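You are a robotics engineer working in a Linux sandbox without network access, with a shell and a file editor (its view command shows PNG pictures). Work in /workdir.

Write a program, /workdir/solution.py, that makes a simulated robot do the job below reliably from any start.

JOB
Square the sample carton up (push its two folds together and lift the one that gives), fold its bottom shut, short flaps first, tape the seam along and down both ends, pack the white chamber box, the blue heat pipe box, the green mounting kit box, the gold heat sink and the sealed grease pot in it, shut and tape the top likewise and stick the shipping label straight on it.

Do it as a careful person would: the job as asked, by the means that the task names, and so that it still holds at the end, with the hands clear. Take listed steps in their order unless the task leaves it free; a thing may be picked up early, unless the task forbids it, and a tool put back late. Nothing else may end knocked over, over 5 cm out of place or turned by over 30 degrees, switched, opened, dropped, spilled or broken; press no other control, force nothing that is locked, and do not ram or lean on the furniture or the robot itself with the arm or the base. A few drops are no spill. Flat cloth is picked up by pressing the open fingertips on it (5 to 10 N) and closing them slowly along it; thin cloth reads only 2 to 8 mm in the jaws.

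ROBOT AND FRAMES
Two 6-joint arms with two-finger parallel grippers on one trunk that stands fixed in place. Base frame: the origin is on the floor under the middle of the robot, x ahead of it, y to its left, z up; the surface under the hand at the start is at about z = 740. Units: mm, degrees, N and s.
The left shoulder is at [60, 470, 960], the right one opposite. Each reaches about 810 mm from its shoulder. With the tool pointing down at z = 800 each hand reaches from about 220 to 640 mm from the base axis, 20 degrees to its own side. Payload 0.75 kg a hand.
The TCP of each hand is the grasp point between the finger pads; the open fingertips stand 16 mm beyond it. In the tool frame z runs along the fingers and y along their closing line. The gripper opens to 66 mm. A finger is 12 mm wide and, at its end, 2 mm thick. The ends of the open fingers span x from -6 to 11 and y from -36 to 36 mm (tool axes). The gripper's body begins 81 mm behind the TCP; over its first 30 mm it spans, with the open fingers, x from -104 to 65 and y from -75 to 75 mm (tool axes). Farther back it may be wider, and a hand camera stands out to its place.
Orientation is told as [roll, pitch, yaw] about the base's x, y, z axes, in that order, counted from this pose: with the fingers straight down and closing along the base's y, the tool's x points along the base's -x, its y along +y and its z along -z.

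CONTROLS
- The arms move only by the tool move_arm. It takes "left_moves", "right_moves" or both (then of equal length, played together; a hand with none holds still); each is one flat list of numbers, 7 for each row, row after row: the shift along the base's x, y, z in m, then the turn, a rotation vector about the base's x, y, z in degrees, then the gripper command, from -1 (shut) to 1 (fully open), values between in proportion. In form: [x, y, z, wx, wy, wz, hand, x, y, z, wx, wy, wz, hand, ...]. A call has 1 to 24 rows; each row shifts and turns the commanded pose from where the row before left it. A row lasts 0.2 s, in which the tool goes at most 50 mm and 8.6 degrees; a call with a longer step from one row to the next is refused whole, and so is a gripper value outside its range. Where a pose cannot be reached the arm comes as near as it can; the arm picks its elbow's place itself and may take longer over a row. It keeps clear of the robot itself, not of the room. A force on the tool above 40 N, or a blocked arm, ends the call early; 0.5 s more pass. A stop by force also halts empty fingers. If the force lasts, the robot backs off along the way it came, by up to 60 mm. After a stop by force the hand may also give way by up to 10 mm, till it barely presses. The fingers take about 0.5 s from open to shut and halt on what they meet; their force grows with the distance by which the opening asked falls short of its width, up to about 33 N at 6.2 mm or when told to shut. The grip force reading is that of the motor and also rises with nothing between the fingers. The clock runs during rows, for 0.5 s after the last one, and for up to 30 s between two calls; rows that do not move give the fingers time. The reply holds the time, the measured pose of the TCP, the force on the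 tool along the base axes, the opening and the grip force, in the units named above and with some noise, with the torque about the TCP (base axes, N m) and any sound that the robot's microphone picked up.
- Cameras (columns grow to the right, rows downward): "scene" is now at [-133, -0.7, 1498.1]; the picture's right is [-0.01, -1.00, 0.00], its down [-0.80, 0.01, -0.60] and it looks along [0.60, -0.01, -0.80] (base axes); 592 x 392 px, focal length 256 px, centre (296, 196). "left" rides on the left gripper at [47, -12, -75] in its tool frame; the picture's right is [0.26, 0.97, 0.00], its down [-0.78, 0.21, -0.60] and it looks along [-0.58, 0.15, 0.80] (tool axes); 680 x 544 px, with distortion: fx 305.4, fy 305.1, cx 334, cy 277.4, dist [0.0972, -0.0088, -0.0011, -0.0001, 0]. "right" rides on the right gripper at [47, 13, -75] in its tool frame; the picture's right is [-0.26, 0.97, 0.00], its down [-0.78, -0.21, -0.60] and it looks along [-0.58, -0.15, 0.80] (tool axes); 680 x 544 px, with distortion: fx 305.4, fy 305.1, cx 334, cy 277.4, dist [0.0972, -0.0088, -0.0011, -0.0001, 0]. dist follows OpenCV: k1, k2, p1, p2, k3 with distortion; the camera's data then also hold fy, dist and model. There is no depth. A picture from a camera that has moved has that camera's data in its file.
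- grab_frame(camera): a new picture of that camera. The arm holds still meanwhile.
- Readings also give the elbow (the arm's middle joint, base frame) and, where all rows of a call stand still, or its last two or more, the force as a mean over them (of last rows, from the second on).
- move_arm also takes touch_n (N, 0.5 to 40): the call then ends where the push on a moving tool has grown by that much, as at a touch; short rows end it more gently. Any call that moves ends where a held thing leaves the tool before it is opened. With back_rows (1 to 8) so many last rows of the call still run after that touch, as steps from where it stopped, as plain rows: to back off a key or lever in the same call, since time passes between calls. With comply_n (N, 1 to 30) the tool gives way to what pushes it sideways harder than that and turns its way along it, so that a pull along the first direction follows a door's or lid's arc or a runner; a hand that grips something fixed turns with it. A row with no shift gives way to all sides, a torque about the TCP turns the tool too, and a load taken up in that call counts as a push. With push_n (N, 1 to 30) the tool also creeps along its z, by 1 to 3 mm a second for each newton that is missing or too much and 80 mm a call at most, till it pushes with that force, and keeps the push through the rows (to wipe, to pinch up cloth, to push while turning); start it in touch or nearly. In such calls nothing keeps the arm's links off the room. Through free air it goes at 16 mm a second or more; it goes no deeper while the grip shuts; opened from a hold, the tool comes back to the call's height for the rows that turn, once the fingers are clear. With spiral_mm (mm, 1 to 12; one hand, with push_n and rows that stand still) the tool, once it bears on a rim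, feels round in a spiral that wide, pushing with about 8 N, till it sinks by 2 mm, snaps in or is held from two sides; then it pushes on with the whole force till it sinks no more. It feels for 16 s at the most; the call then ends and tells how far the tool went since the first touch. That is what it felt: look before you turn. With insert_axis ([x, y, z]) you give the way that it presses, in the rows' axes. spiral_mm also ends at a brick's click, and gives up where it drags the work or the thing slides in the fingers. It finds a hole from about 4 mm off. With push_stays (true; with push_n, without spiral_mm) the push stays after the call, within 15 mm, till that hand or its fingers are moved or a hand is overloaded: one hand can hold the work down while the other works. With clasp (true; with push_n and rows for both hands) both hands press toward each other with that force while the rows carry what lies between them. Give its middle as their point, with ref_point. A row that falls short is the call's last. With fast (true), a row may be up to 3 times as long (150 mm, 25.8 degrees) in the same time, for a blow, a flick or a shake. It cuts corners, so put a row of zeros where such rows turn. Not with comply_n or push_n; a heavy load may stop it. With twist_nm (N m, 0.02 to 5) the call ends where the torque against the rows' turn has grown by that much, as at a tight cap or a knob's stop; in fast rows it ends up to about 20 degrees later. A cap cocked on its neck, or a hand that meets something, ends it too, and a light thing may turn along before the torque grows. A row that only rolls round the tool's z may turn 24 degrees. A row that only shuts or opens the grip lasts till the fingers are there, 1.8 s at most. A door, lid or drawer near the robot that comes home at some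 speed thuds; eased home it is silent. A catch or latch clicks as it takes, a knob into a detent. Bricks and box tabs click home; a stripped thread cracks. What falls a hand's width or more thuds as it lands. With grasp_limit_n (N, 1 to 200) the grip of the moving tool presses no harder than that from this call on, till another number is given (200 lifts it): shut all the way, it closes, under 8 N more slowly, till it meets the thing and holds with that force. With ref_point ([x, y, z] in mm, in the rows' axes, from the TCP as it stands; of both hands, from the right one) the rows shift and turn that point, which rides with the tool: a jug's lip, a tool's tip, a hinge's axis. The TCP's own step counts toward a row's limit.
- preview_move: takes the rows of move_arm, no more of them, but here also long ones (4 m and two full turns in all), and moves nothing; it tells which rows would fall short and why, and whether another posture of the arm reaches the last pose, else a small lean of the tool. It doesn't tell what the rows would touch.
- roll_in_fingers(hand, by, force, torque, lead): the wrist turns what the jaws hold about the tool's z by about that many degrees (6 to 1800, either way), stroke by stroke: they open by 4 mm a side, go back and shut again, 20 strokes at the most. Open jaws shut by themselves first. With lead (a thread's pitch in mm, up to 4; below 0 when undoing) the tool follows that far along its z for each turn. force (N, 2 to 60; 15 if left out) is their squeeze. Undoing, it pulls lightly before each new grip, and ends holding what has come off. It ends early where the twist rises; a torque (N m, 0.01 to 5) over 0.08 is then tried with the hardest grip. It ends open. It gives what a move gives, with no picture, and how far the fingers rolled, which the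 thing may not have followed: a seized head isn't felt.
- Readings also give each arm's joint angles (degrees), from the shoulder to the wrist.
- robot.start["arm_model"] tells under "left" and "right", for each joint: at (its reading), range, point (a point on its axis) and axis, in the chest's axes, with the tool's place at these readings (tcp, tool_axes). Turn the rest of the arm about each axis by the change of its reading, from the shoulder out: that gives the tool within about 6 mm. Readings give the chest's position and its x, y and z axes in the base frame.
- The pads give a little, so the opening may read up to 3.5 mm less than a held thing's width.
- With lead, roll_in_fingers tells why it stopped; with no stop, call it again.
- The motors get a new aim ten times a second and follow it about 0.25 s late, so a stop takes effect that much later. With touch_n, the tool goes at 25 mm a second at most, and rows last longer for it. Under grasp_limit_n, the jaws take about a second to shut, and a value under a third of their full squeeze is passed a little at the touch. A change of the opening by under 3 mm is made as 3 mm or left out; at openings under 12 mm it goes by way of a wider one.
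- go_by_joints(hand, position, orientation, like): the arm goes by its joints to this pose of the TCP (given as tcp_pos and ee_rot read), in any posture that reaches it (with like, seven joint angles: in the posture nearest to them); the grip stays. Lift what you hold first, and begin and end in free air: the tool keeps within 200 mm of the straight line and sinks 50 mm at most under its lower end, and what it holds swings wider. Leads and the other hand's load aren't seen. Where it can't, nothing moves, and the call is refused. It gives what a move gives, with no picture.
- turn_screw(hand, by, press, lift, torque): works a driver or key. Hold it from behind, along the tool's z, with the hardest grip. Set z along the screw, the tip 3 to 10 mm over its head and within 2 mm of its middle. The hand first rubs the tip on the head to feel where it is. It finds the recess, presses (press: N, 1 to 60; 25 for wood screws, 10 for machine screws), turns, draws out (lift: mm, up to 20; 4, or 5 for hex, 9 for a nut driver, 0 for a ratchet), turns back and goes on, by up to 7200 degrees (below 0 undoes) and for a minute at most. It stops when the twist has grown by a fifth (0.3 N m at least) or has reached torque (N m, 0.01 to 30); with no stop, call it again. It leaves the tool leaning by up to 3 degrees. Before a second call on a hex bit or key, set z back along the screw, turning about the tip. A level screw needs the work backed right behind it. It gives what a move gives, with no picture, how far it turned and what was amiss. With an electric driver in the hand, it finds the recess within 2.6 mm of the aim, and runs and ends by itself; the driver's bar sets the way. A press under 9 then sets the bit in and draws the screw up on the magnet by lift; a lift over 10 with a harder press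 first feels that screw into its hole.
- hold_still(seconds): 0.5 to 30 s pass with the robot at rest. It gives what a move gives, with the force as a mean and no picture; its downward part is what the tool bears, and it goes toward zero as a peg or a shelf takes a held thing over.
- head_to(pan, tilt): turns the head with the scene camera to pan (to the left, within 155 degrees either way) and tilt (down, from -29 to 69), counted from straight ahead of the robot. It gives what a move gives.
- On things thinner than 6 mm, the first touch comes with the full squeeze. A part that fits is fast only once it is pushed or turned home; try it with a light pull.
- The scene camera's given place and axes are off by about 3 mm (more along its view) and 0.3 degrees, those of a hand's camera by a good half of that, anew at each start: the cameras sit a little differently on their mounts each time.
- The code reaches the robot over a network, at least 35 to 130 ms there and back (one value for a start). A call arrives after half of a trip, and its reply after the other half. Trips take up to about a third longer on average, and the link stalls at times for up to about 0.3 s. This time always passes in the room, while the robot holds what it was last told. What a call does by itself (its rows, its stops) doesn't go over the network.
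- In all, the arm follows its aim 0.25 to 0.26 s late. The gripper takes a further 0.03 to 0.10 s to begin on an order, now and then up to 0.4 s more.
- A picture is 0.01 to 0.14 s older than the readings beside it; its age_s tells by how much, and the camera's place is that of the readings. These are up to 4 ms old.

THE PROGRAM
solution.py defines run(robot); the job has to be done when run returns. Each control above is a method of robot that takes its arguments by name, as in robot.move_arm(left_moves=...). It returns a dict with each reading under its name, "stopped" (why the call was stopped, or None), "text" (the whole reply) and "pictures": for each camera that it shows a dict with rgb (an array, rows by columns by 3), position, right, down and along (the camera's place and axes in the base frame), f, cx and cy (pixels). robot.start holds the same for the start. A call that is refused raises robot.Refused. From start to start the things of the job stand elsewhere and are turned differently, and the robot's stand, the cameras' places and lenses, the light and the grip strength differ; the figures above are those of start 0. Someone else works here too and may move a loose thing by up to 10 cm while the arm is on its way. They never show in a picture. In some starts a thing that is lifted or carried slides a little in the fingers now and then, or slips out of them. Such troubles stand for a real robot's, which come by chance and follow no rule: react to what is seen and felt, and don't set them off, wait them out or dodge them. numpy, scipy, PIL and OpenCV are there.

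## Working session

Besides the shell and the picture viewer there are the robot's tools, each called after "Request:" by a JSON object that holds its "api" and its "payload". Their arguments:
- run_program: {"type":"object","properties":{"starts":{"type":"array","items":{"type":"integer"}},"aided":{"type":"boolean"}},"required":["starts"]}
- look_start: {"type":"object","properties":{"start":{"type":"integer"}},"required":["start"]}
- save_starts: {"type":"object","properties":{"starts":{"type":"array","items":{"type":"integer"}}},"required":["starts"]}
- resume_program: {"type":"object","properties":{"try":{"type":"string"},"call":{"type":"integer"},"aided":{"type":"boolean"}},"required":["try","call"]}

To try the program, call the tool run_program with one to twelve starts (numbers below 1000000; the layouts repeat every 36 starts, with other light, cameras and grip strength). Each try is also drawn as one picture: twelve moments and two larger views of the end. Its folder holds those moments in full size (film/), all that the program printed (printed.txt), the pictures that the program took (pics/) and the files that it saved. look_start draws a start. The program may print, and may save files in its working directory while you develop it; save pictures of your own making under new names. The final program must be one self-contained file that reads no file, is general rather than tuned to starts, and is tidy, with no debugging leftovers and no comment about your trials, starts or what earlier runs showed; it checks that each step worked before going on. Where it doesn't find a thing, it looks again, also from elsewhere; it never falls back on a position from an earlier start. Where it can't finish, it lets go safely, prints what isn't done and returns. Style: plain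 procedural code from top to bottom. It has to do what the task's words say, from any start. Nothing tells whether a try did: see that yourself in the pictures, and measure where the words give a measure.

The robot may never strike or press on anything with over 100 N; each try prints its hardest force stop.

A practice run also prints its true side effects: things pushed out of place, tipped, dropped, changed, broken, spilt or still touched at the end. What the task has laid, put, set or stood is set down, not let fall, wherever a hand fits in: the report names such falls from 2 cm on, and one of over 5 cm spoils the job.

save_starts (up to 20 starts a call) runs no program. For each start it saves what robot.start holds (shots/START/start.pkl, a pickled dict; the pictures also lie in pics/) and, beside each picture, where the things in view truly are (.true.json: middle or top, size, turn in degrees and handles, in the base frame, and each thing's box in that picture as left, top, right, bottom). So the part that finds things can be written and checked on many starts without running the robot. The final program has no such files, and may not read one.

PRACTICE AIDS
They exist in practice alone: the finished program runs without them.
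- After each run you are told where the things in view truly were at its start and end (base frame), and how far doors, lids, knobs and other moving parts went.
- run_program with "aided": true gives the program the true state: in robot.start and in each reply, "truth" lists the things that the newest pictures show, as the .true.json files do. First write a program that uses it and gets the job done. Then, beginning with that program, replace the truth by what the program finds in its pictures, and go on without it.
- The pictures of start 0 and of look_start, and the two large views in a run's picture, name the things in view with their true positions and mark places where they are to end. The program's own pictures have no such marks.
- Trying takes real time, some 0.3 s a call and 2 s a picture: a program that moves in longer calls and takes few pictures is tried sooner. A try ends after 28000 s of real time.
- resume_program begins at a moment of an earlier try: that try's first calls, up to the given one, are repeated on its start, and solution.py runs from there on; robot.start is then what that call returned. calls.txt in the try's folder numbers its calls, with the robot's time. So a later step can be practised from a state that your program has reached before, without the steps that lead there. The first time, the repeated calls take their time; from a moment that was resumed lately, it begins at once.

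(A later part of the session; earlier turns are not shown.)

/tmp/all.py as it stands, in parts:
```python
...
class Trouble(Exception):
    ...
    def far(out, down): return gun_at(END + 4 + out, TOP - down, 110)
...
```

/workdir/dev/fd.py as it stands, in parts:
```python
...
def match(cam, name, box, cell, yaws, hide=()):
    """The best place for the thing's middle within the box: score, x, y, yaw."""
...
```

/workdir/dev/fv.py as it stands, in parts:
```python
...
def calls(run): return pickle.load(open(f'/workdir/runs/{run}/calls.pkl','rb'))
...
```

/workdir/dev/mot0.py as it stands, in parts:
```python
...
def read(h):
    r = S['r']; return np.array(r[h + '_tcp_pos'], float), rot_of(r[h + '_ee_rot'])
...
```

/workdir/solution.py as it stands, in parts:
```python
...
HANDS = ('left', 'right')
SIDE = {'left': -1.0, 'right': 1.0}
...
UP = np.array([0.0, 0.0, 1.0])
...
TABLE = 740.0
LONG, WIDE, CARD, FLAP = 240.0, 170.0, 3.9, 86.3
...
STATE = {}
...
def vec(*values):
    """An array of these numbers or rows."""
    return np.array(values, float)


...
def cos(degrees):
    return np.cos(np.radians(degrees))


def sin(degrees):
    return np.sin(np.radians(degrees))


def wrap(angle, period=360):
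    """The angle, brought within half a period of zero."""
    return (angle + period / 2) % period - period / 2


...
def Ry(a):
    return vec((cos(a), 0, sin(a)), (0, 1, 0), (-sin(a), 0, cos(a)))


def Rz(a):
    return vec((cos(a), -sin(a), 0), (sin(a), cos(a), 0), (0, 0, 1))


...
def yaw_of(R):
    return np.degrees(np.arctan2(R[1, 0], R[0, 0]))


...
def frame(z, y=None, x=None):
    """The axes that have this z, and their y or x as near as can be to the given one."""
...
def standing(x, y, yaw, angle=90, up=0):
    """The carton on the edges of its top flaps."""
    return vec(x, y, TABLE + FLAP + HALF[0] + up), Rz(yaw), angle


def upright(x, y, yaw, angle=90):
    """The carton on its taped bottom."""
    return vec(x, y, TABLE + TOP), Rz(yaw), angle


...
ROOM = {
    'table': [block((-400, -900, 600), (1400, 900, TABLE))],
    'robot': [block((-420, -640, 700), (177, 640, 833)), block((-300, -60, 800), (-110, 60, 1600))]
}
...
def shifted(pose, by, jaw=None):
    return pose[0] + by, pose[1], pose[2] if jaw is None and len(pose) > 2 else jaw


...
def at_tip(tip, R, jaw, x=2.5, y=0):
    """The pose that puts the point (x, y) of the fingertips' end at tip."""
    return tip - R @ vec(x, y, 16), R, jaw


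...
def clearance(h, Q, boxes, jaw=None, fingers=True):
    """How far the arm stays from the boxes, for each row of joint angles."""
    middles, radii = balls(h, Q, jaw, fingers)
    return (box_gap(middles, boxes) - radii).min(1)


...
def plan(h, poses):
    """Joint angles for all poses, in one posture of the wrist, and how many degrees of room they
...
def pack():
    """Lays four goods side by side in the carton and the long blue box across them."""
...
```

View /workdir/runs/042_start38/film.png

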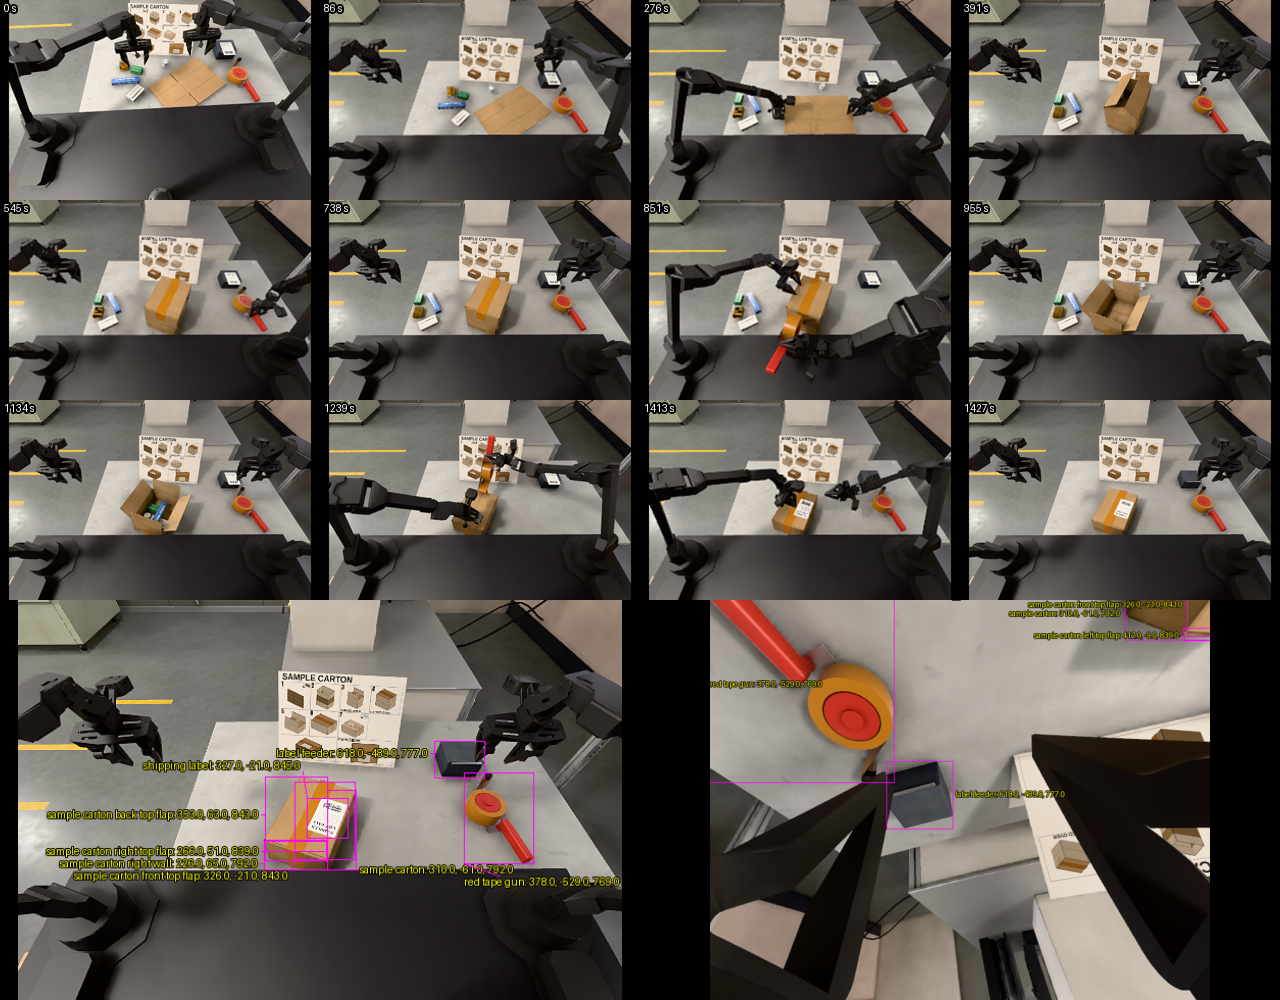

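```bash
cd /workdir && cp /tmp/final_v1.py solution.py && python3 - <<'E'
import cv2, numpy as np
L=[('38','327'),('38','422'),('38','517'),('38','732'),('65','352'),('65','540'),('65','624')]
ims=[]
for s,n in L:
    im=cv2.imread(f'runs/042_start{s}/pics/{n}_right.png')[40:440,120:560]; im=np.clip(im.astype(float)*1.3,0,255).astype(np.uint8).copy(); cv2.putText(im,f'{s} {n}',(5,25),0,0.8,(0,255,255),2); ims.append(im)
ims.append(ims[0]*0)
cv2.imwrite('/tmp/far.png',np.vstack([np.hstack(ims[:4]),np.hstack(ims[4:])]))
E
cat > /tmp/k.py <<'E'
import numpy as np
np.set_printoptions(precision=0, suppress=True, linewidth=200)
exec(open('/workdir/solution.py').read())
STATE['held']={h:np.zeros((0,4)) for h in HANDS}
for (x,y,yaw) in [(350,-48,-20),(346,-52,-24),(340,-56,-27),(335,-60,-30)]:
  for ahead in (0,8,16,24):
    p,R,_=standing(x,y,yaw); pack=(340,10,-25); end=upright(*pack); low=end[0][2]
    def hand(h, share, z, off=-8.5):
        normal, w = vec(0, -SIDE[h], 0), Ry(210-0.6*ahead) @ UP; lean = np.interp(share, (0, 1), (-12, 20))
        C = Rz(yaw_of(R) + wrap(pack[2] - yaw_of(R)) * share) @ Ry(-180 * share); middle = vec(*(p + (end[0] - p) * share)[:2], z)
        return at_tip(middle + C @ (normal * (WIDE / 2 + CARD / 2 + off) + vec(ahead,0,-18)), C @ frame(-normal * cos(lean) - w * sin(lean), x=-w), 66, np.interp(share, (0.2, 0.55), (-3, 8)))
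    rising = [(0, p[2] + z) for z in (0, 25, 50)] + [(share, TABLE + 200) for share in np.linspace(0.02, 0.9, 21)]
    sinking = [(0.94, low + 125), (0.97, low + 95)] + [(1, low + z) for z in (65, 40, 26, 18)] + [(1, low + 18, 6), (1, low + 23, 25), (1, low + 145, 45)]
    out=[]
    for h in HANDS:
        way=[shifted(hand(h, 0, p[2], 40), 90 * UP), hand(h, 0, p[2], 22)] + [hand(h, *state) for state in rising + sinking]
        Q,room=plan(h,way); b=clearance(h,Q,ROOM['robot'],66); t=clearance(h,Q,ROOM['table'],66)
        out+=[h,round(room),'body',round(b[:8].min()),round(b[8:].min()),'table',round(t[:8].min()),round(t[8:].min())]
    print((x,y,yaw),ahead,*out)
E
python3 /tmp/k.py
```

```text
(350, -48, -20) 0 left 19 body 152 151 table 45 62 right 23 body 34 39 table 45 62
(350, -48, -20) 8 left 20 body 152 155 table 43 63 right 23 body 45 32 table 43 63
(350, -48, -20) 16 left 19 body 151 150 table 41 64 right 18 body 57 24 table 41 64
(350, -48, -20) 24 left 19 body 150 141 table 40 65 right 13 body 68 16 table 40 65
(346, -52, -24) 0 left 17 body 147 151 table 45 62 right 17 body 15 39 table 45 62
(346, -52, -24) 8 left 17 body 146 155 table 43 63 right 18 body 26 32 table 43 63
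(346, -52, -24) 16 left 17 body 145 150 table 41 64 right 18 body 37 24 table 41 64
(346, -52, -24) 24 left 16 body 144 141 table 40 65 right 13 body 48 16 table 40 65
(340, -56, -27) 0 left 15 body 143 151 table 45 62 right 12 body -3 39 table 45 62
(340, -56, -27) 8 left 15 body 142 155 table 43 63 right 13 body 8 32 table 43 63
(340, -56, -27) 16 left 14 body 141 150 table 41 64 right 14 body 19 24 table 41 64
(340, -56, -27) 24 left 14 body 140 141 table 40 65 right 13 body 30 16 table 40 65
(335, -60, -30) 0 left 13 body 139 150 table 45 62 right 6 body -19 36 table 45 62
(335, -60, -30) 8 left 13 body 138 153 table 43 63 right 7 body -8 32 table 43 63
(335, -60, -30) 16 left 12 body 136 150 table 41 64 right 8 body 2 24 table 41 64
(335, -60, -30) 24 left 11 body 135 141 table 40 65 right 9 body 13 16 table 40 65
```

View /tmp/far.png

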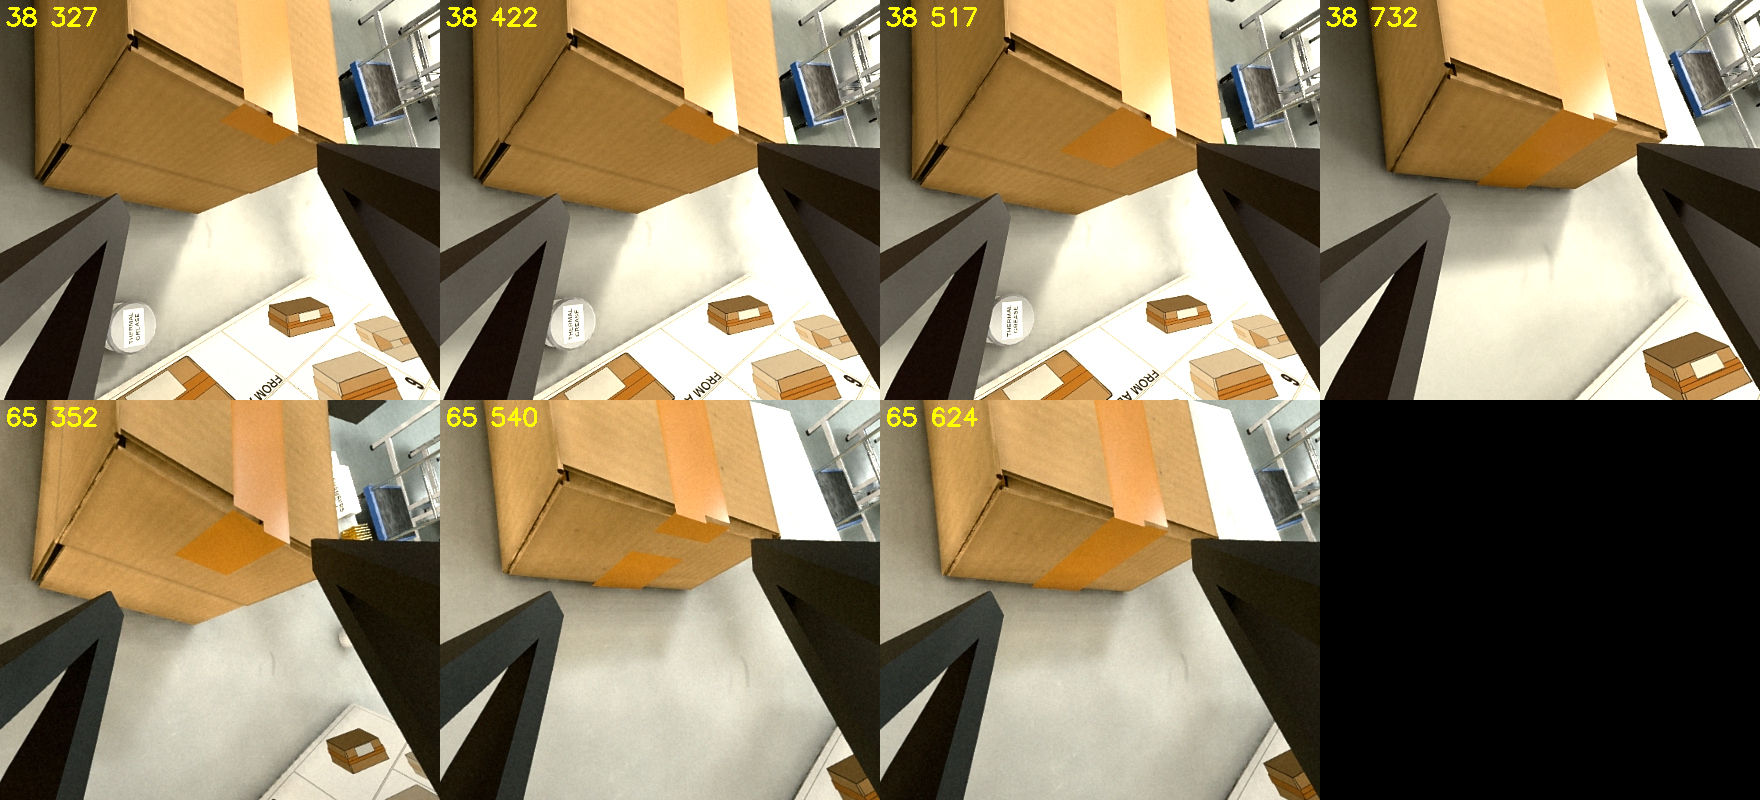

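```bash
cd /workdir && sed -n '/^def find_wall/,/^def put_gun/p;/^def lay_tape/,/^def put_gun/p' fin/7_tape.py | cut -c1-330 | awk '!s[$0]++'; grep -n "^def " fin/7_tape.py | cut -c1-80; sed -n 60,100p fin/7_tape.py | cut -c1-330
```

```text
def lay_tape():
    """The left hand holds the flaps down, first across the seam and then beside it, while the right draws the gun along."""
    p, R, _ = S['carton']; slack = wind_for(128) - 8; S['stray'], S['aside'] = 8, -8
    def across(z): return at_tip(p + R @ A(-75, 0, TOP + z), leaning(-R[:, 0], 25), 66, 8)
    def beside(z, y=60): return at_tip(p + R @ A(0, y, TOP + z), leaning(R[:, 1], 42), 66, 8)
    reach(left=[across(75)]); go(step=12, wait=1, left=across(-16)); note_carton(S['carton'], (90, 90), (90, 90))
    sink = onto_top(*up_far_end())
    go(step=15, left=across(25)); go(left=beside(25)); go(step=12, wait=1, left=beside(-20, 69))
    down_near_end(*along_top(sink, slack), slack); go(step=15, left=beside(10)); go(left=beside(60)); park('left')
def tape_shows(cam, spots):
    """By how much the seam is more orange than the card beside it, at these (x, z) of the carton."""
    p, R, _ = S['carton']; points = p + A(*[[(x, y, z) for y in range(-60, 61, 5)] for x, z in spots]) @ R.T
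    share = np.median(sample(cam['share'], project(cam, points)), axis=0)
    return float(np.median(share[10:15]) - np.median(np.append(share[:5], share[-5:])))
def tape_gaps(posture):
    """The stretches of the seam on which no tape is seen."""
    see_carton(posture, 90, 90); p, R, _ = S['carton']; scene = look('scene')
    far = view('right', p + R @ A(250, -110, 150), p + R @ A(END, 0, 20)) or view('right', p + R @ A(200, -150, 190), p + R @ A(END, 0, 20))
    spots = [('the top', scene, [(x + d, TOP + 2) for d in (-4, 0, 4)]) for x in range(-110, 111, 20)]
    for name, cams, x in (('the far end', far, END + 2), ('the near end', [scene], -END - 2)):
        spots += [(name, cam, [(x, TOP - z + d) for d in (-3, 0, 3)]) for z in (15, 31, 50) for cam in cams]
    return sorted({name for name, cam, where in spots if tape_shows(cam, where) < 0.07})
def tape_seam(posture):
    see_carton(posture, (52, 90), 90); take_gun(); lay_tape(); put_gun(); gaps = tape_gaps(posture)
    need(not gaps, 'tape is lacking on ' + ' and '.join(gaps)); need(S['sounds'][-1:] == ['snap'], 'the tape was not cut')
def tape_bottom(): tape_seam(standing)
def tape_top(): tape_seam(upright)
4:def carry_gun(x, kg=0.35):
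7:def holding(p, R, x=None):
11:def gun_way(place):
22:def take_gun():
31:def measure_gun():
37:def roller_at(q, held):
41:def sight_roller(cock=0, swing=4.5):
49:def roller_lag(): return roller_at(joints('right'), S['gun held']) - roller_a
50:def cocked():
53:def centre_roller():
62:def put_gun():
66:def gun_at(x, z, rise, wind=0):
73:def wind_for(rise):
77:def twist():
81:def roll(states): track(11, right=[gun_at(*state) for state in states])
82:def roll_until(states, found):
88:def up_far_end():
102:def onto_top(x, z):
116:def along_top(sink, slack):
124:def down_near_end(x, z, slack):
142:def lay_tape():
151:def tape_shows(cam, spots):
156:def tape_gaps(posture):
164:def tape_seam(posture):
167:def tape_bottom(): tape_seam(standing)
168:def tape_top(): tape_seam(upright)
    S['aside'] = -S['stray']
    return roller_at(joints('right'), held)[1] + S['stray']
def put_gun():
    grip, rolling, lifting = gun_way(S['gun home'])
    travel(right=(solve('right', lifting[-1]), 0)); track(25, right=lifting[::-1]); carry_gun(S['gun held'], 0.1); track(14, right=rolling[::-1] + [shifted(grip, 2 * UP, 0)])
    carry('right'); S['gun held'] = None; jaws(right=38); go(step=20, right=backed(grip, 70, 38)); note('gun', S['gun home'])
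def gun_at(x, z, rise, wind=0):
    """The hand that puts the roller at x of the carton and z over its top, with the handle raised by rise from the way of the stroke.

    With wind the hand turns on by that angle, so that the gun, which gives in the fingers, presses its roller like a spring."""
    p, R, _ = S['carton']; gun = R @ A((0, 1, 0), (0, 0, -1), (-1, 0, 0)) @ Rz(90 - rise)
    place, tool, jaw = holding(p + R @ A(x, S['aside'], TOP + z) - gun @ ROLLER, gun)
    return place, turn_by(wind * R[:, 1]) @ tool, jaw
def wind_for(rise):
    """The wind that presses the roller on an end of the carton with about 5 N; the weaker the grip, the more it takes."""
    torque = 0.28 * abs(cos(rise + 10)) + 1.06 * sin(rise + 10)
    return 500 * torque / S['squeeze'] - 4
def twist():
    """The torque of the carton on the gun, about the hand's axis; it is negative where the roller is pushed back."""
    R = goal('right')[1]; weight = np.cross(R @ S['load']['right'][0] / 1000, -3.9 * UP)
    return float(R[:, 2] @ (A(*S['reply']['right_ft_torque']) - weight))
def roll(states): track(11, right=[gun_at(*state) for state in states])
def roll_until(states, found):
    """Goes on state by state till found says so, and tells the roller's x and z."""
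    for state in states:
        roll([state] * 2)
        if found(): return state[:2]
    raise Trouble('the roller did not find the end of the carton')
def up_far_end():
    """Presses the roller on the far end and rolls the tape up till it springs over the edge. Tells its x and z there."""
    def room(rise): return clearance('right', [solve('right', gun_at(END + 36, z, rise)) for z in (-66, -10)], obstacles('carton', 'table')).min()
    rise = next((rise for rise in (128, 124, 120, 116, 112) if room(rise) > 8), 108); wind = wind_for(rise)
    travel(right=(solve('right', gun_at(END + 40, -20, rise - 6)), 0)); sight_roller(swing=8); centre_roller()
    roll([(END + 36, z, rise) for z in (-30, -67, -62, -62, -62)]); settle('right')
    x, low = roll_until([(END + 22 - by, -64 + 0.55 * by, rise) for by in range(0, 56, 4)], lambda: twist() < -0.3)
    roll([(x, low - 0.3 * wind, rise, wind / 2)]); most = wind + 4
    for z in np.interp(range(7), (1, 6), (low - 0.6 * wind, -10)):
        roll([(x, z, rise, wind)] * 2)
        if twist() > -0.66: wind = min(wind + 2, most)
    _, z = roll_until([(x, z, rise, wind) for z in range(-5, 68, 4)], lambda: twist() > -0.25)
    roll([(x - 6, z + 12, rise - 4, wind)])
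```

```bash
cd /workdir && sed -n 1,150p fin/6_goods.py | cut -c1-300 | sed -n '1,66p;100,150p'
```

```text
SLOTS = {'white': (-38, -26, 0, 90), 'gold': (38, -40, 0, 90), 'green': (38, 40, 0, -90), 'pot': (-38, 55, 0, -90), 'blue': (0, -12, 30, 0)}
FLOOR = TABLE + 2 * CARD
def turned(box, by): return box[0], box[1] @ Rz(by), box[2]
def hold_on(box, lean, jaw):
    """The hand that grips a box across its width and leans along its length."""
    middle, R, half = box
    return at_tip(middle + (half[2] - 17 + 0.1 * abs(lean)) * UP - 6 * sin(lean) * R[:, 0], R @ Ry(lean) @ DOWN, jaw)
def pick_way(box, lean, jaw=66):
    grip = hold_on(box, lean, jaw)
    return [shifted(backed(grip, 25), 55 * UP), shifted(backed(grip, 8), 18 * UP), grip]
def put_way(box, lean, carton=None):
    """The poses that set a held box down there, on the table or in the carton."""
    grip = hold_on(box, lean, 0); above = [60 * UP]
    if carton:
        e = carton[1][:, 0]; inward = -0.5 * e * (e @ (box[0] - carton[0])); over = FLOOR + 2 * HALF[0] + FLAP + 15 - box[0][2] + box[2][2]
        above = [inward + over * UP, inward + 52 * UP, 40 * UP]
    return [shifted(grip, by) for by in above + [15 * UP, 0]]
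def ease_of(h, poses, boxes):
    """How freely the hand follows the poses, or None if it cannot."""
    Q = [ik(h, pose, margin=4) for pose in poses]
    knuckles = np.array([p + corners(A(20, jaw / 2 + 24, 0), (0, 0, -30)) @ R.T for p, R, jaw in poses])
    if any(q is None for q in Q) or box_gap(knuckles, ROOM['robot']).min() < 9: return None
    Q = np.array(Q); room = min(Q[:, 2].min() - 24, Q[:, 4].min() - 12)
    if room < 0 or np.abs(np.diff(Q, axis=0)).max() > 50: return None
    return min(room, 15) + 2 * min(clearance(h, Q, boxes, 66, False).min(), 12)
def finger_spots(box): return box[0] + np.outer((-1, 1), box[1][:, 1]) * min(36, box[2][1] + 14)
def neighbours(name): return [box for thing in SIZES if thing != name and thing in S['places'] for box in S['things'][thing]] + ROOM['robot']
def best_move(name, box, targets, boxes, carton=None, hands=HANDS):
    """The freest way to bring a thing to one of the targets (cost, box): score, hand, grip's turn, lean, target."""
    skews = (0,) if carton or name == 'white' else (0, -10, 10)
    grips = [(turn, 0) for turn in range(0, 360, 20)] if name == 'pot' else [(turn + skew, abs(skew)) for turn in (0, 180) for skew in skews]
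    grips = [(turn, cost + 3 * max(0, 12 - box_gap(finger_spots(turned(box, turn)), neighbours(name)).min())) for turn, cost in grips]
    least = min(cost for _, cost in grips); best = (-99,)
    targets = [(cost + spin * (0 if carton is None else max(0, abs(SLOTS[name][1]) - 28) * 0.8), turned(target, 180 * spin)) for cost, target in targets for spin in (0, 1)]
    for h in hands:
        for lean in range(-55, 56, 5):
            picks = [(ease_of(h, pick_way(turned(box, turn), lean), boxes), turn, cost) for turn, cost in grips]
            here, turn = max([(ease - cost + least, turn) for ease, turn, cost in picks if ease is not None], default=(-99, 0))
            for cost, target in targets if here > -60 else ():
                there = ease_of(h, put_way(target, lean, carton), boxes)
                if there is None: continue
                score = min(here, there) + 0.2 * (here + there) - 0.15 * abs(lean) - cost
                if score > best[0]: best = score, h, turn, lean, target
    return best
def move_into(name, box, carton, hands=HANDS):
    """The best move that packs a thing from there."""
    x, y, z, turn = SLOTS[name]; half = SIZES[name] / 2
    slot = carton[0] * A(1, 1, 0) + carton[1] @ A(x, y, FLOOR + z + half[2]), carton[1] @ Rz(turn), half
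    return best_move(name, box, [(0, slot)], obstacles('carton', *SIZES) + shape(carton, (-72, -72), (-12, -12)), carton, hands)
def footprint(box):
    middle, R, half = box
    return middle + A(*[(x, y, 0) for x in np.linspace(-1, 1, 7) for y in (-1, 0, 1)]) * half @ R.T
def free_spots(name, region, keep_out):
    """Boxes for a thing within the region that lie well on the table, outside keep_out, with room for fingers all round."""
    others = neighbours(name); fingers = np.vstack([finger_spots(box) for box in others]); spots = []
    for x, y, _ in level_grid(0, region, 25).reshape(-1, 3):
        for yaw in range(0, 180, 180 if name == 'pot' else 30):
            spot = solid(name, x, y, yaw); foot = footprint(spot)
            if foot[:, 0].min() < S['near edge'] + 15 or foot[:, 1].max() > S['left edge'] - 15 or box_gap(foot, keep_out).min() < 8: continue
            room = min(box_gap(foot, others).min() - 8, box_gap(finger_spots(spot), others).min() - 4, box_gap(fingers, [spot]).min() - 4)
            if room > 8: spots.append((spot, room))
    return spots
def pick_ease(h, box, boxes, leans=range(-55, 56, 5)): return max(ease_of(h, pick_way(turned(box, turn), lean), boxes) or 0 for turn in (0, 180) for lean in leans)
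def drawing_way(name):
    """The hand and its poses that slide a thing, under a fingertip, towards where the nearer arm works best."""
    middle, R, half = box = S['things'][name][0]; h = min(HANDS, key=lambda h: np.linalg.norm(middle - shoulder(h)))
    carry(h); S['way back'] = None; jaws(**{h: jaw}); track(30, **{h: dense([shifted(pose, 0, jaw) for pose in [goal(h), *way[-2::-1]]])})
def move_good(name, h, turn, lean, target, carton=None):
    """Picks a thing up, after a last look from just above it, and sets it down at the target."""
    size = SIZES[name]; planned = turned(S['things'][name][0], turn); skew = 0 if name == 'pot' else wrap(turn, 180); jaw = min(66, size[1] + 22 + abs(skew))
    park(other(h)); travel(**{h: (ik(h, pick_way(planned, lean)[0]), 66)}); close_look(h, name)
    box = S['things'][name][0]; change = 0 if name == 'pot' else wrap(yaw_of(box[1]) + turn - yaw_of(planned[1]), 180)
    need(np.linalg.norm(box[0] - planned[0]) < 25 and abs(change) < 20, f'the {name} thing has been moved')
    box = box[0], planned[1] @ Rz(change), box[2]; _, close, grip = pick_way(box, lean, jaw); forget(name)
    settle(h); track(25, **{h: [close] * 2}); settle(h); need(send({h: [(solve(h, grip), jaw)] * 2}, 7) is None, 'the fingers met something'); jaws(**{h: 0})
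    need(abs(width(h) - size[1] + 0.5) < 4, f'the grip missed the {name} thing')
    middle, along = grip[1].T @ (box[0] - grip[0]), grip[1].T @ box[1][:, 0]; ends = np.linspace(-1, 1, int(size[0] / size[1]) + 2) * (size[0] - 0.6 * size[1]) / 2
    carry(h, middle, 0.1, A(*[(*middle + x * along, size[1] / 2) for x in ends])); S['way back'] = h, put_way(box, lean)
    amiss = target[1][:, 0] * (box[1][:, 0] @ lag(h)); way = [shifted(pose, amiss) for pose in put_way(target, lean, carton)]
    track(25, **{h: [shifted(grip, z * UP, 0) for z in (30, 65)]}); travel(**{h: (ik(h, way[0]), 0)})
    need(width(h) > size[1] - 6, f'the {name} thing slipped out')
    need(carton or not strayed(look('scene')), 'something on the table has been moved')
    set_down(h, way, min(66, size[1] + 12))
def strayed(scene):
    """Forgets the goods whose places the picture shows to be empty, and tells whether there were any. Each is doubted only once."""
    gone = []
    for name in [name for name in SIZES if name in S['places'] and name not in S['doubted']]:
        box = S['things'][name][0]; top = footprint(box) + box[2][2] * UP; pixels = project(scene, top); hide = screens(name)
        if pixels.min() < 8 or np.any(pixels > A(*scene['rgb'].shape[1::-1]) - 8): continue
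        if first_hit(grown(hide + scene['blind'], 8), scene['p'], top - scene['p']).min() < 1: continue
        if locate([scene], name, hide, S['places'][name], 12)[1] < {'white': 0.45, 'pot': 0.42, 'gold': 0.15}.get(name, 0.33): gone.append(name)
    for name in gone: forget(name); S['doubted'].add(name)
    return bool(gone)
def know(names):
    """Seeks those of the things whose places are not known."""
    if all(name in S['places'] for name in names): return
    scene = overview(); strayed(scene); seek([name for name in names if name not in S['places']], [scene])
def work_space():
    """Boxes round all that the carton and the hands sweep over the table before the packing."""
    x, y, _ = S['flat at']
    return [block((100, -330, 0), (x + 170, 195, 999)), block((x - 160, y, 0), (x + 160, y + 235, 999)), block((x - 75, y, 0), (x + 30, y + 345, 999))]
def clear_table():
    """Sets aside every good that is in the carton's way, and those that will be awkward to reach once it stands."""
    for _ in range(12):
        know(SIZES); keep_out = work_space() + [(p, Rz(yaw_of(R)), A(212, 144, 99)) for p, R, _ in drag_way()[1:]]
        names = [name for name in SIZES if box_gap(footprint(S['things'][name][0]), keep_out).min() < 0]
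        names = names or [name for name in SIZES if move_into(name, S['things'][name][0], upright(*S['pack at']))[0] < 0 and move_aside(name, keep_out)[0] > 0]
        if names: set_aside(max(names, key=lambda name: S['places'][name][1]), keep_out)
        elif not strayed(overview()): return
    raise Trouble('the table could not be cleared')
def pack():
    """Lays four goods side by side in the carton and the long blue box across them."""
    for name in SLOTS:
        for _ in range(4):
            if name in S['packed']: break
            know([thing for thing in SLOTS if thing not in S['packed']]); move = move_into(name, S['things'][name][0], S['carton'])
            if move[0] < -5: set_aside(name, []); continue
```

```bash
cd /workdir && sed -n 67,99p fin/6_goods.py | cut -c1-330; for s in 40 59; do echo; echo == $s; awk '$2>70 && $2<260 {printf "%s:%s%s ", $1, $2, ($4=="move_arm"?"":substr($4,1,4))}' runs/042_start$s/calls.txt; echo; ls runs/042_start$s/pics/*.png | xargs -n1 basename | awk -F_ '$1+0>65 && $1+0<190' | tr '\n' ' '; done
```

```text
    inward = unit(A(340, -400 * SIDE[h], middle[2]) - middle); others = obstacles('table', name); now = box_gap(footprint(box), others).min()
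    shifts = sorted((far * Rz(turn) @ inward for far in (40, 60, 80, 100) for turn in range(-70, 71, 10)), key=lambda by: -by @ inward)
    shifts = [by for by in shifts if box_gap(footprint(box) + np.outer((0.3, 0.65, 1), by)[:, None], others).min() > min(15, now - 1)]
    for along, spin, by in product((0, 0.7, -0.7), (0, 50, -50, 95, -95, 140, -140), shifts[:1] + shifts[2::4]):
        spot = middle + along * (half[0] - half[1]) * R[:, 0] + half[2] * UP
        poses = [pressing(h, spot + share * by + z * UP, z == 0, spin) for share, z in ((0, 60), (0, 12), (0, 0), (1, 0), (1, 12), (1, 60))]
        if (ease_of(h, poses, others) or 0) > 16: return h, poses
    raise Trouble(f'no hand can move the {name} thing')
def draw_nearer(name):
    h, poses = drawing_way(name)
    park(other(h)); reach(**{h: poses}); track(15, **{h: dense(poses)}); forget(name)
def move_aside(name, keep_out):
    """The best move to where a thing can wait and be packed from; failing that, to where the left hand can take it over."""
    box = S['things'][name][0]; boxes = obstacles(*SIZES); solids = grown(obstacles('table', *SIZES), 14); move = (-99,)
    for h, region, corner in (('left', (260, 660, 170, 620), A(340, 470, TABLE)), ('right', (290, 640, -380, -100), A(500, -220, TABLE))):
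        if move[0] > 15 or best_move(name, box, [(0, box)], boxes, hands=[h])[0] < -20: continue
        spots = [(0.01 * np.linalg.norm(spot[0] - box[0]) + 0.04 * np.linalg.norm(spot[0] - corner) - 0.15 * min(room, 25), spot) for spot, room in free_spots(name, region, solids + keep_out)]
        spots.sort(key=lambda pair: pair[0]); waiting = []
        for cost, spot in spots[:60:3] + spots[60::9]:
            if len(waiting) < 10 and move_into(name, spot, upright(*S['pack at']), [h])[0] > 12: waiting.append((cost - spots[0][0], spot))
        move = max(move, best_move(name, box, waiting, boxes, hands=[h]), key=lambda move: move[0])
    if move[0] < 0:
        spots = [spot for spot, _ in free_spots(name, (290, 560, -300, 260), solids) if np.linalg.norm(spot[0] - box[0]) > 40 and pick_ease('left', spot, boxes, (-25, 0, 25)) > 28]
        spots = sorted(spots, key=lambda spot: np.linalg.norm(spot[0] - shoulder('right')))[:40:2]
        move = max(move, best_move(name, box, [(8, spot) for spot in spots], boxes), key=lambda move: move[0])
    return move
def set_aside(name, keep_out):
    move = move_aside(name, keep_out)
    if move[0] < -10: return draw_nearer(name)
    move_good(name, *move[1:]); note(name, (*move[4][0][:2], yaw_of(move[4][1])))
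def set_down(h, way, jaw):
    """Lowers the held thing along the way till it stands, lets go and comes back up."""
    track(30, **{h: dense(way[:-1]) + way[-2:-1]}); settle(h); track(10, **{h: [shifted(way[-1], 7 * UP)] * 2}); land(15, h)

== 40
47:71.0 48:71.7 49:71.8grab 50:74.4 51:76.8 52:77.6 53:77.7grab 54:79.9 55:80.6 56:80.7grab 57:95.0 58:99.2 59:99.3grab 60:100.8 61:102.4 62:103.9 63:105.5 64:109.7 65:109.7grab 66:111.7 67:112.7 68:113.6 69:114.6 70:115.5 71:116.5 72:118.9 73:120.5 74:125.0 75:125.1grab 76:126.5 77:128.1 78:129.2 79:130.9 80:132.5 81:133.8 82:135.4 83:138.8 84:139.6go_b 85:140.4go_b 86:140.4grab 87:142.7 88:143.5 89:143.6grab 90:147.8 91:147.8grab 92:149.3 93:150.9 94:152.4 95:154.0 96:157.0 97:157.1grab 98:158.7 99:159.7 100:160.6 101:161.6 102:162.6 103:163.5 104:165.9 105:167.5 106:170.8 107:170.9grab 108:171.3grab 109:176.7 110:177.9 111:179.1 112:180.0 113:181.0 114:182.0 115:183.0 116:187.3 117:190.3 118:190.4grab 119:196.0 120:197.3 121:198.5 122:199.5 123:200.4 124:201.4 125:202.4 126:203.8 127:205.6 128:207.2 129:208.4 130:209.4 131:211.7 132:213.9 133:219.5 134:222.3 135:226.1 136:226.1grab 137:228.5grab 138:236.1 139:237.2 140:239.0 141:243.6 142:244.7 143:245.6 144:246.6 145:247.6 146:248.6 147:249.6 148:251.1 149:255.1 150:255.2grab 151:259.4 
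069_right.png 073_left.png 081_scene.png 093_left.png 106_scene.png 109_left.png 111_left.png 118_scene.png 129_scene.png 130_scene.png 141_scene.png 162_scene.png 163_scene.png 177_scene.png 187_scene.png 188_scene.png 
== 59
47:70.5 48:71.2 49:71.2grab 50:73.8 51:76.2 52:76.9 53:77.0grab 54:79.1 55:79.9 56:79.9grab 57:94.2 58:96.3 59:96.4grab 60:97.8 61:99.4 62:101.1 63:102.5 64:104.8 65:104.9grab 66:106.5 67:107.5 68:108.4 69:109.3 70:110.3 71:112.5 72:114.0 73:118.2 74:118.3grab 75:120.0 76:121.5 77:123.1 78:124.6 79:129.4 80:129.5grab 81:131.2 82:132.1 83:133.1 84:134.0 85:136.2 86:137.7 87:143.5 88:143.5grab 89:145.0 90:146.5 91:148.1 92:149.6 93:155.2 94:157.5 95:157.6grab 96:159.4 97:160.3 98:161.2 99:162.2 100:163.1 101:164.1 102:166.3 103:167.8 104:174.2 105:174.3grab 106:175.8 107:177.1 108:178.7 109:181.8 110:181.9grab 111:184.1 112:184.8 113:184.9grab 114:193.3 115:193.3grab 116:194.8 117:196.3 118:197.8 119:199.5 120:205.0 121:209.2 122:209.2grab 123:210.8 124:211.8 125:212.7 126:213.7 127:214.6 128:215.5 129:216.5 130:217.8 131:219.4 132:221.0 133:221.0grab 134:222.7 135:224.2 136:225.8 137:230.1 138:230.2grab 139:232.4 140:233.1 141:233.2grab 142:236.3 143:236.3grab 144:236.6grab 145:242.2 146:243.4 147:244.5 148:245.5 149:246.4 150:247.4 151:248.3 152:252.1 153:255.2 154:255.3grab 
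067_right.png 071_left.png 079_scene.png 089_left.png 097_scene.png 106_left.png 115_scene.png 126_left.png 132_scene.png 135_left.png 138_left.png 146_scene.png 158_left.png 163_scene.png 166_left.png 168_scene.png 169_scene.png 180_scene.png 
```

View /workdir/runs/042_start40/film.png

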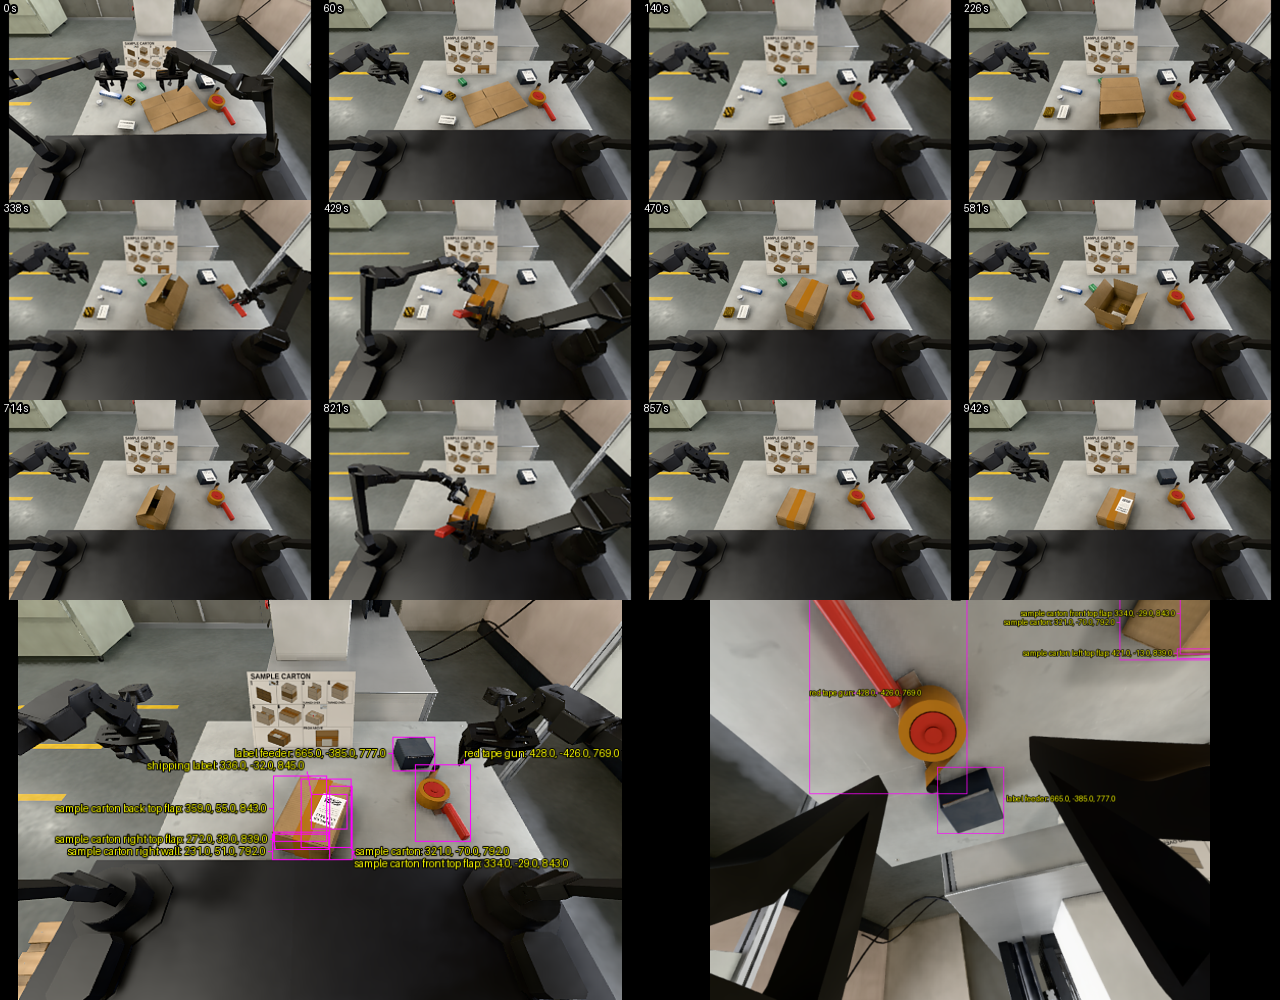

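```bash
cd /workdir && python3 - <<'E'
import cv2, numpy as np
def im(s,n,box=None):
    a=cv2.imread(f'runs/042_start{s}/pics/{n}.png')
    if box: a=a[box[0]:box[1],box[2]:box[3]]
    a=cv2.resize(a,(560,440)); cv2.putText(a,f'{s} {n}',(5,25),0,0.8,(0,255,255),2); return a
B=(70,290,120,400)
cv2.imwrite('/tmp/far.png',np.vstack([np.hstack([im(40,'081_scene',B),im(40,'093_left'),im(40,'106_scene',B)]),np.hstack([im(59,'126_left'),im(59,'132_scene',B),im(59,'146_scene',B)]),np.hstack([im(59,'158_left'),im(59,'163_scene',B),im(59,'169_scene',B)])]))
E
```

```text
(no output)
```

View /tmp/far.png

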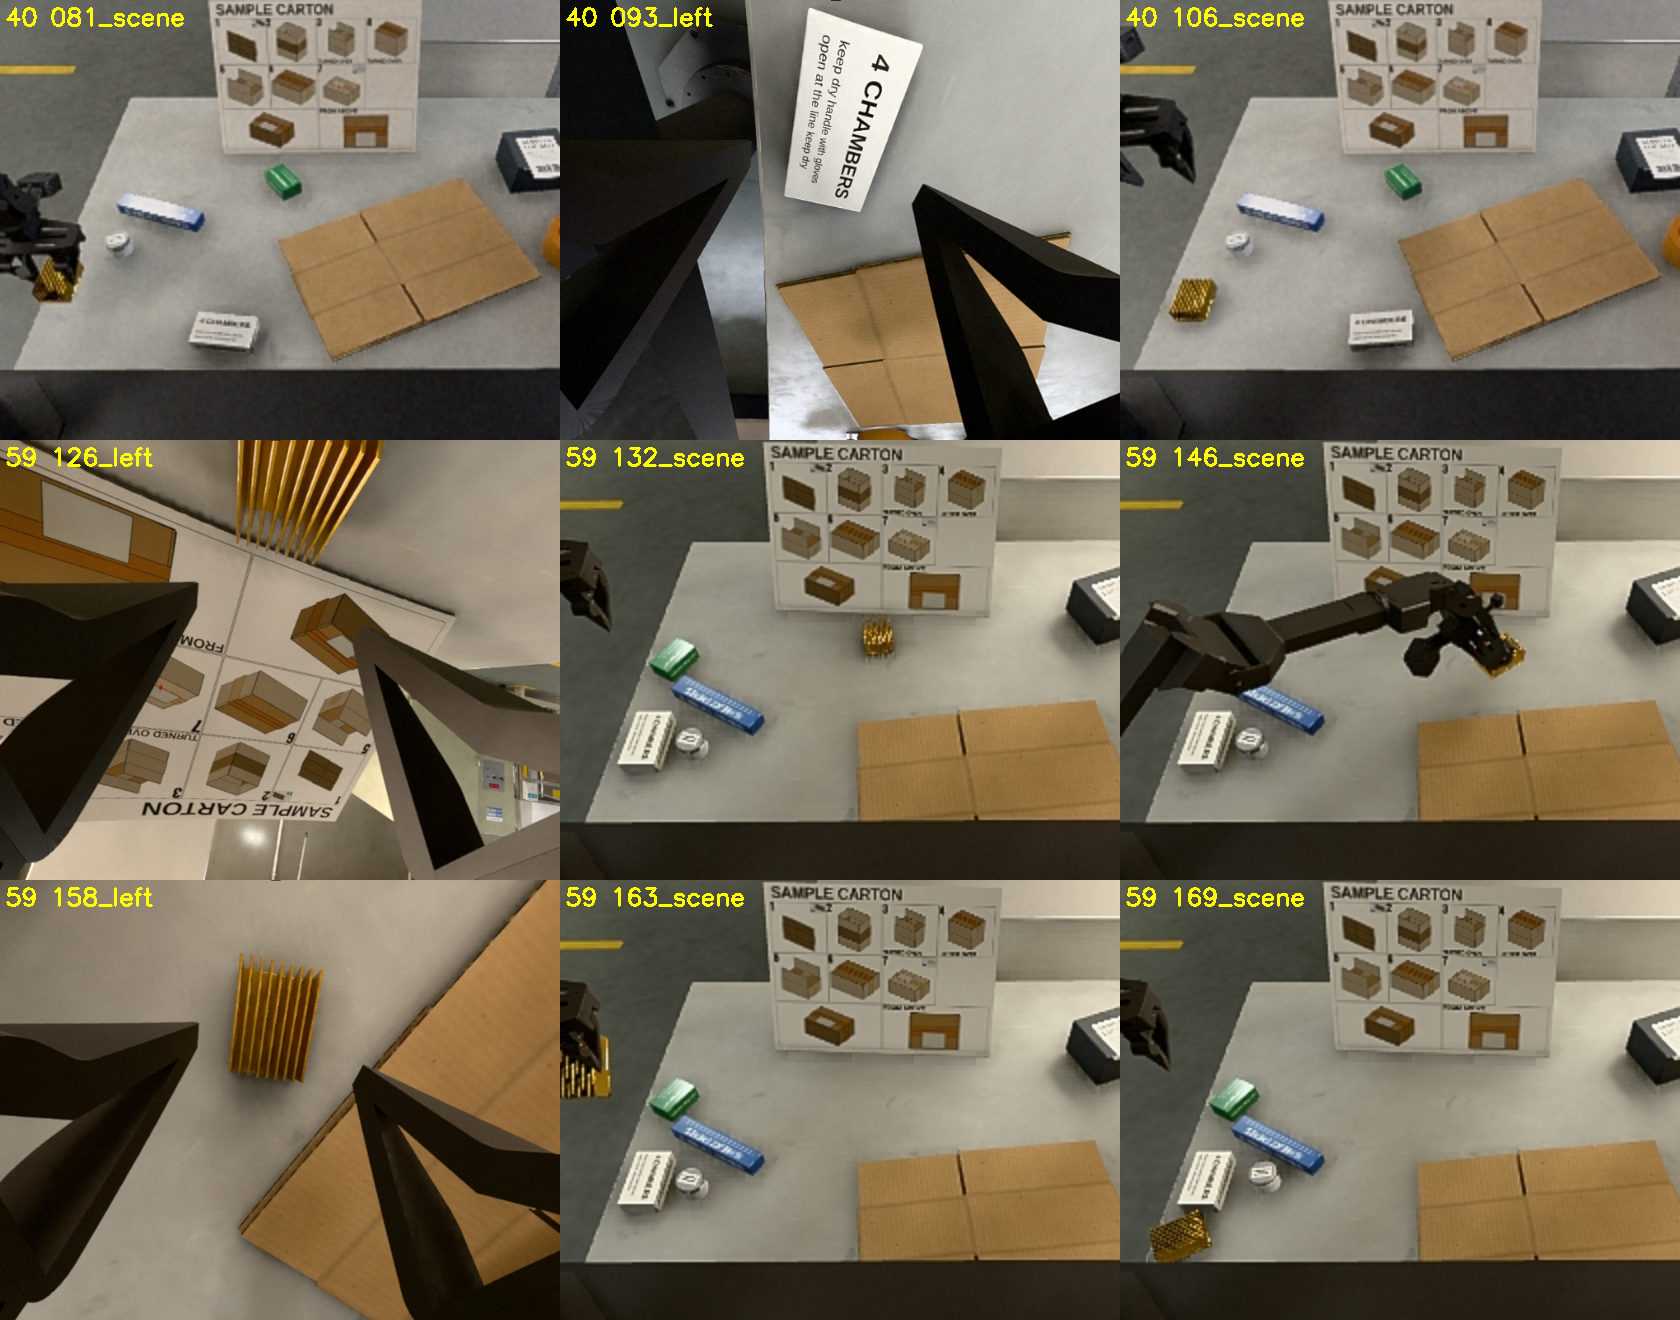

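```bash
cd /workdir && sed -n 100,141p fin/7_tape.py | cut -c1-300; python3 - <<'E'
import re,glob
for s in (38,65,32,60,40,41,67,59,49,44,61):
    L=[l.split() for l in open(f'/workdir/runs/042_start{s}/calls.txt') if re.match(r'\d+ ',l)]
    t=[float(l[1]) for l in L]; out=''
    for i in range(1,len(L)):
        d=t[i]-t[i-1]; out+= 'G' if L[i][3].startswith('grab') else 'J' if L[i][3].startswith('go_') else 'H' if L[i][3].startswith('hold') else '.' if d<1.12 else str(min(9,int(d+0.5)))
    print(s,[m.group(0) for m in re.finditer(r'.{0,8}G[^G]{0,3}[.\d]*?\.{4}[.\d]{18,}G',out) if m.group(0).count('.')>14])
E
```

```text
    roll([(x - 6, z + 12, rise - 4, wind)])
    return x, z
def onto_top(x, z):
    """Sets the roller down on the seam, just inside the far edge, and lands it anew till it bears there.

    Tells how much higher than it is read the top has turned out to be."""
    x -= 20; sink = 0
    for z in z + A(22, 28, 34, 34, 34):
        roll([(x, z, 110, cocked())] * 2); sight_roller(cocked(), 10); centre_roller(); wind = cocked()
        landing = ((x, z - 2, 108), (x, z / 2, 105), (x - 1, sink, 102), (x - 4, sink - 5, 98))
        roll([(*state, wind) for state in landing] + [(min(85, x - 8), sink - 6, 92, 0.65 * wind)] * 2)
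        if twist() < -0.45: roll([(x + 6, 0, 104), (x + 6, z + 6, 108)]); x -= 10; continue
        light = roller_lag()[2] < 11.5 and twist() < 0.14 and sink > -10; sight_roller(swing=8)
        if abs(centre_roller()) < 12 and not light: return sink
        sink -= 6 * light; roll([(85, z, 96, 0.65 * wind)])
    raise Trouble('the roller did not get onto the seam')
def along_top(sink, slack):
    """Rolls the tape along the seam and off its end. The lower the handle, the more the gun gives, so the deeper it is led."""
    def state(x):
        rise = np.interp(x, (-END, -70, 85), (38, 54, 92))
        return x, sink + np.interp(rise, (38, 45, 60, 80), (-16, -15, -13, -7)), rise, 0.6 * slack
    roll([state(x) for x in np.linspace(72, -20, 10)]); sight_roller(slack); roll([state(x) for x in np.linspace(-30, -END, 10)])
    free = -0.25 if twist() > -0.7 else -0.36
    return roll_until([state(-END - x) for x in range(5, 70, 4)], lambda: twist() > free)
def down_near_end(x, z, slack):
    """Brings the roller back against the near end, rolls down it, and tips the gun till its blade cuts."""
    def lowest(x, z):
        """The least rise that the robot's platform allows; the lower the handle, the less the gun is pried in the fingers."""
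        return next(rise for rise in range(15, 60) if gun_at(x, z, rise)[0][2] > 924)
    def pressed(z, rise): return x, z, rise, 3 - wind_for(rise)
    def meets(): return twist() > 0.33 or roller_lag()[0] < -5.5
    S['aside'] = 2 - S['stray'] / 2; roll([(x, z, 28), (x, z + 2, lowest(x, z + 2))]); sight_roller(-3)
    x, z = roll_until([(x + by, z + 2 + 0.6 * by, lowest(x + by, z + 2 + 0.6 * by)) for by in range(6, 60, 4)], meets)
    z -= 0.3 * wind_for(25); roll([pressed(z, lowest(x, z))] * 2); deepest = z - 52
    for _ in range(5):
        down = np.clip(sight_roller(-wind_for(25))[2] + 50, 0, min(16, z - deepest))
        roll([pressed(z, lowest(x, z)) for z in z - down * A(0, 0.5, 1, 1)]); z -= down
        if down < 6: break
    for rise in range(lowest(x, z) + 6, 76, 6):
        z -= 1.2; roll([pressed(z, rise)] * 2)
        if S['sounds'][-1:] == ['snap']: break
    roll([(*state, -slack) for state in ((x - 8, z - 5, rise), (x - 18, z - 2, 46), (x - 22, z + 10, 44), (x - 26, z + 35, 44), (x - 34, 30, 44))])
38 []
65 []
32 []
60 []
40 []
41 []
67 []
59 []
49 []
44 []
61 []
```

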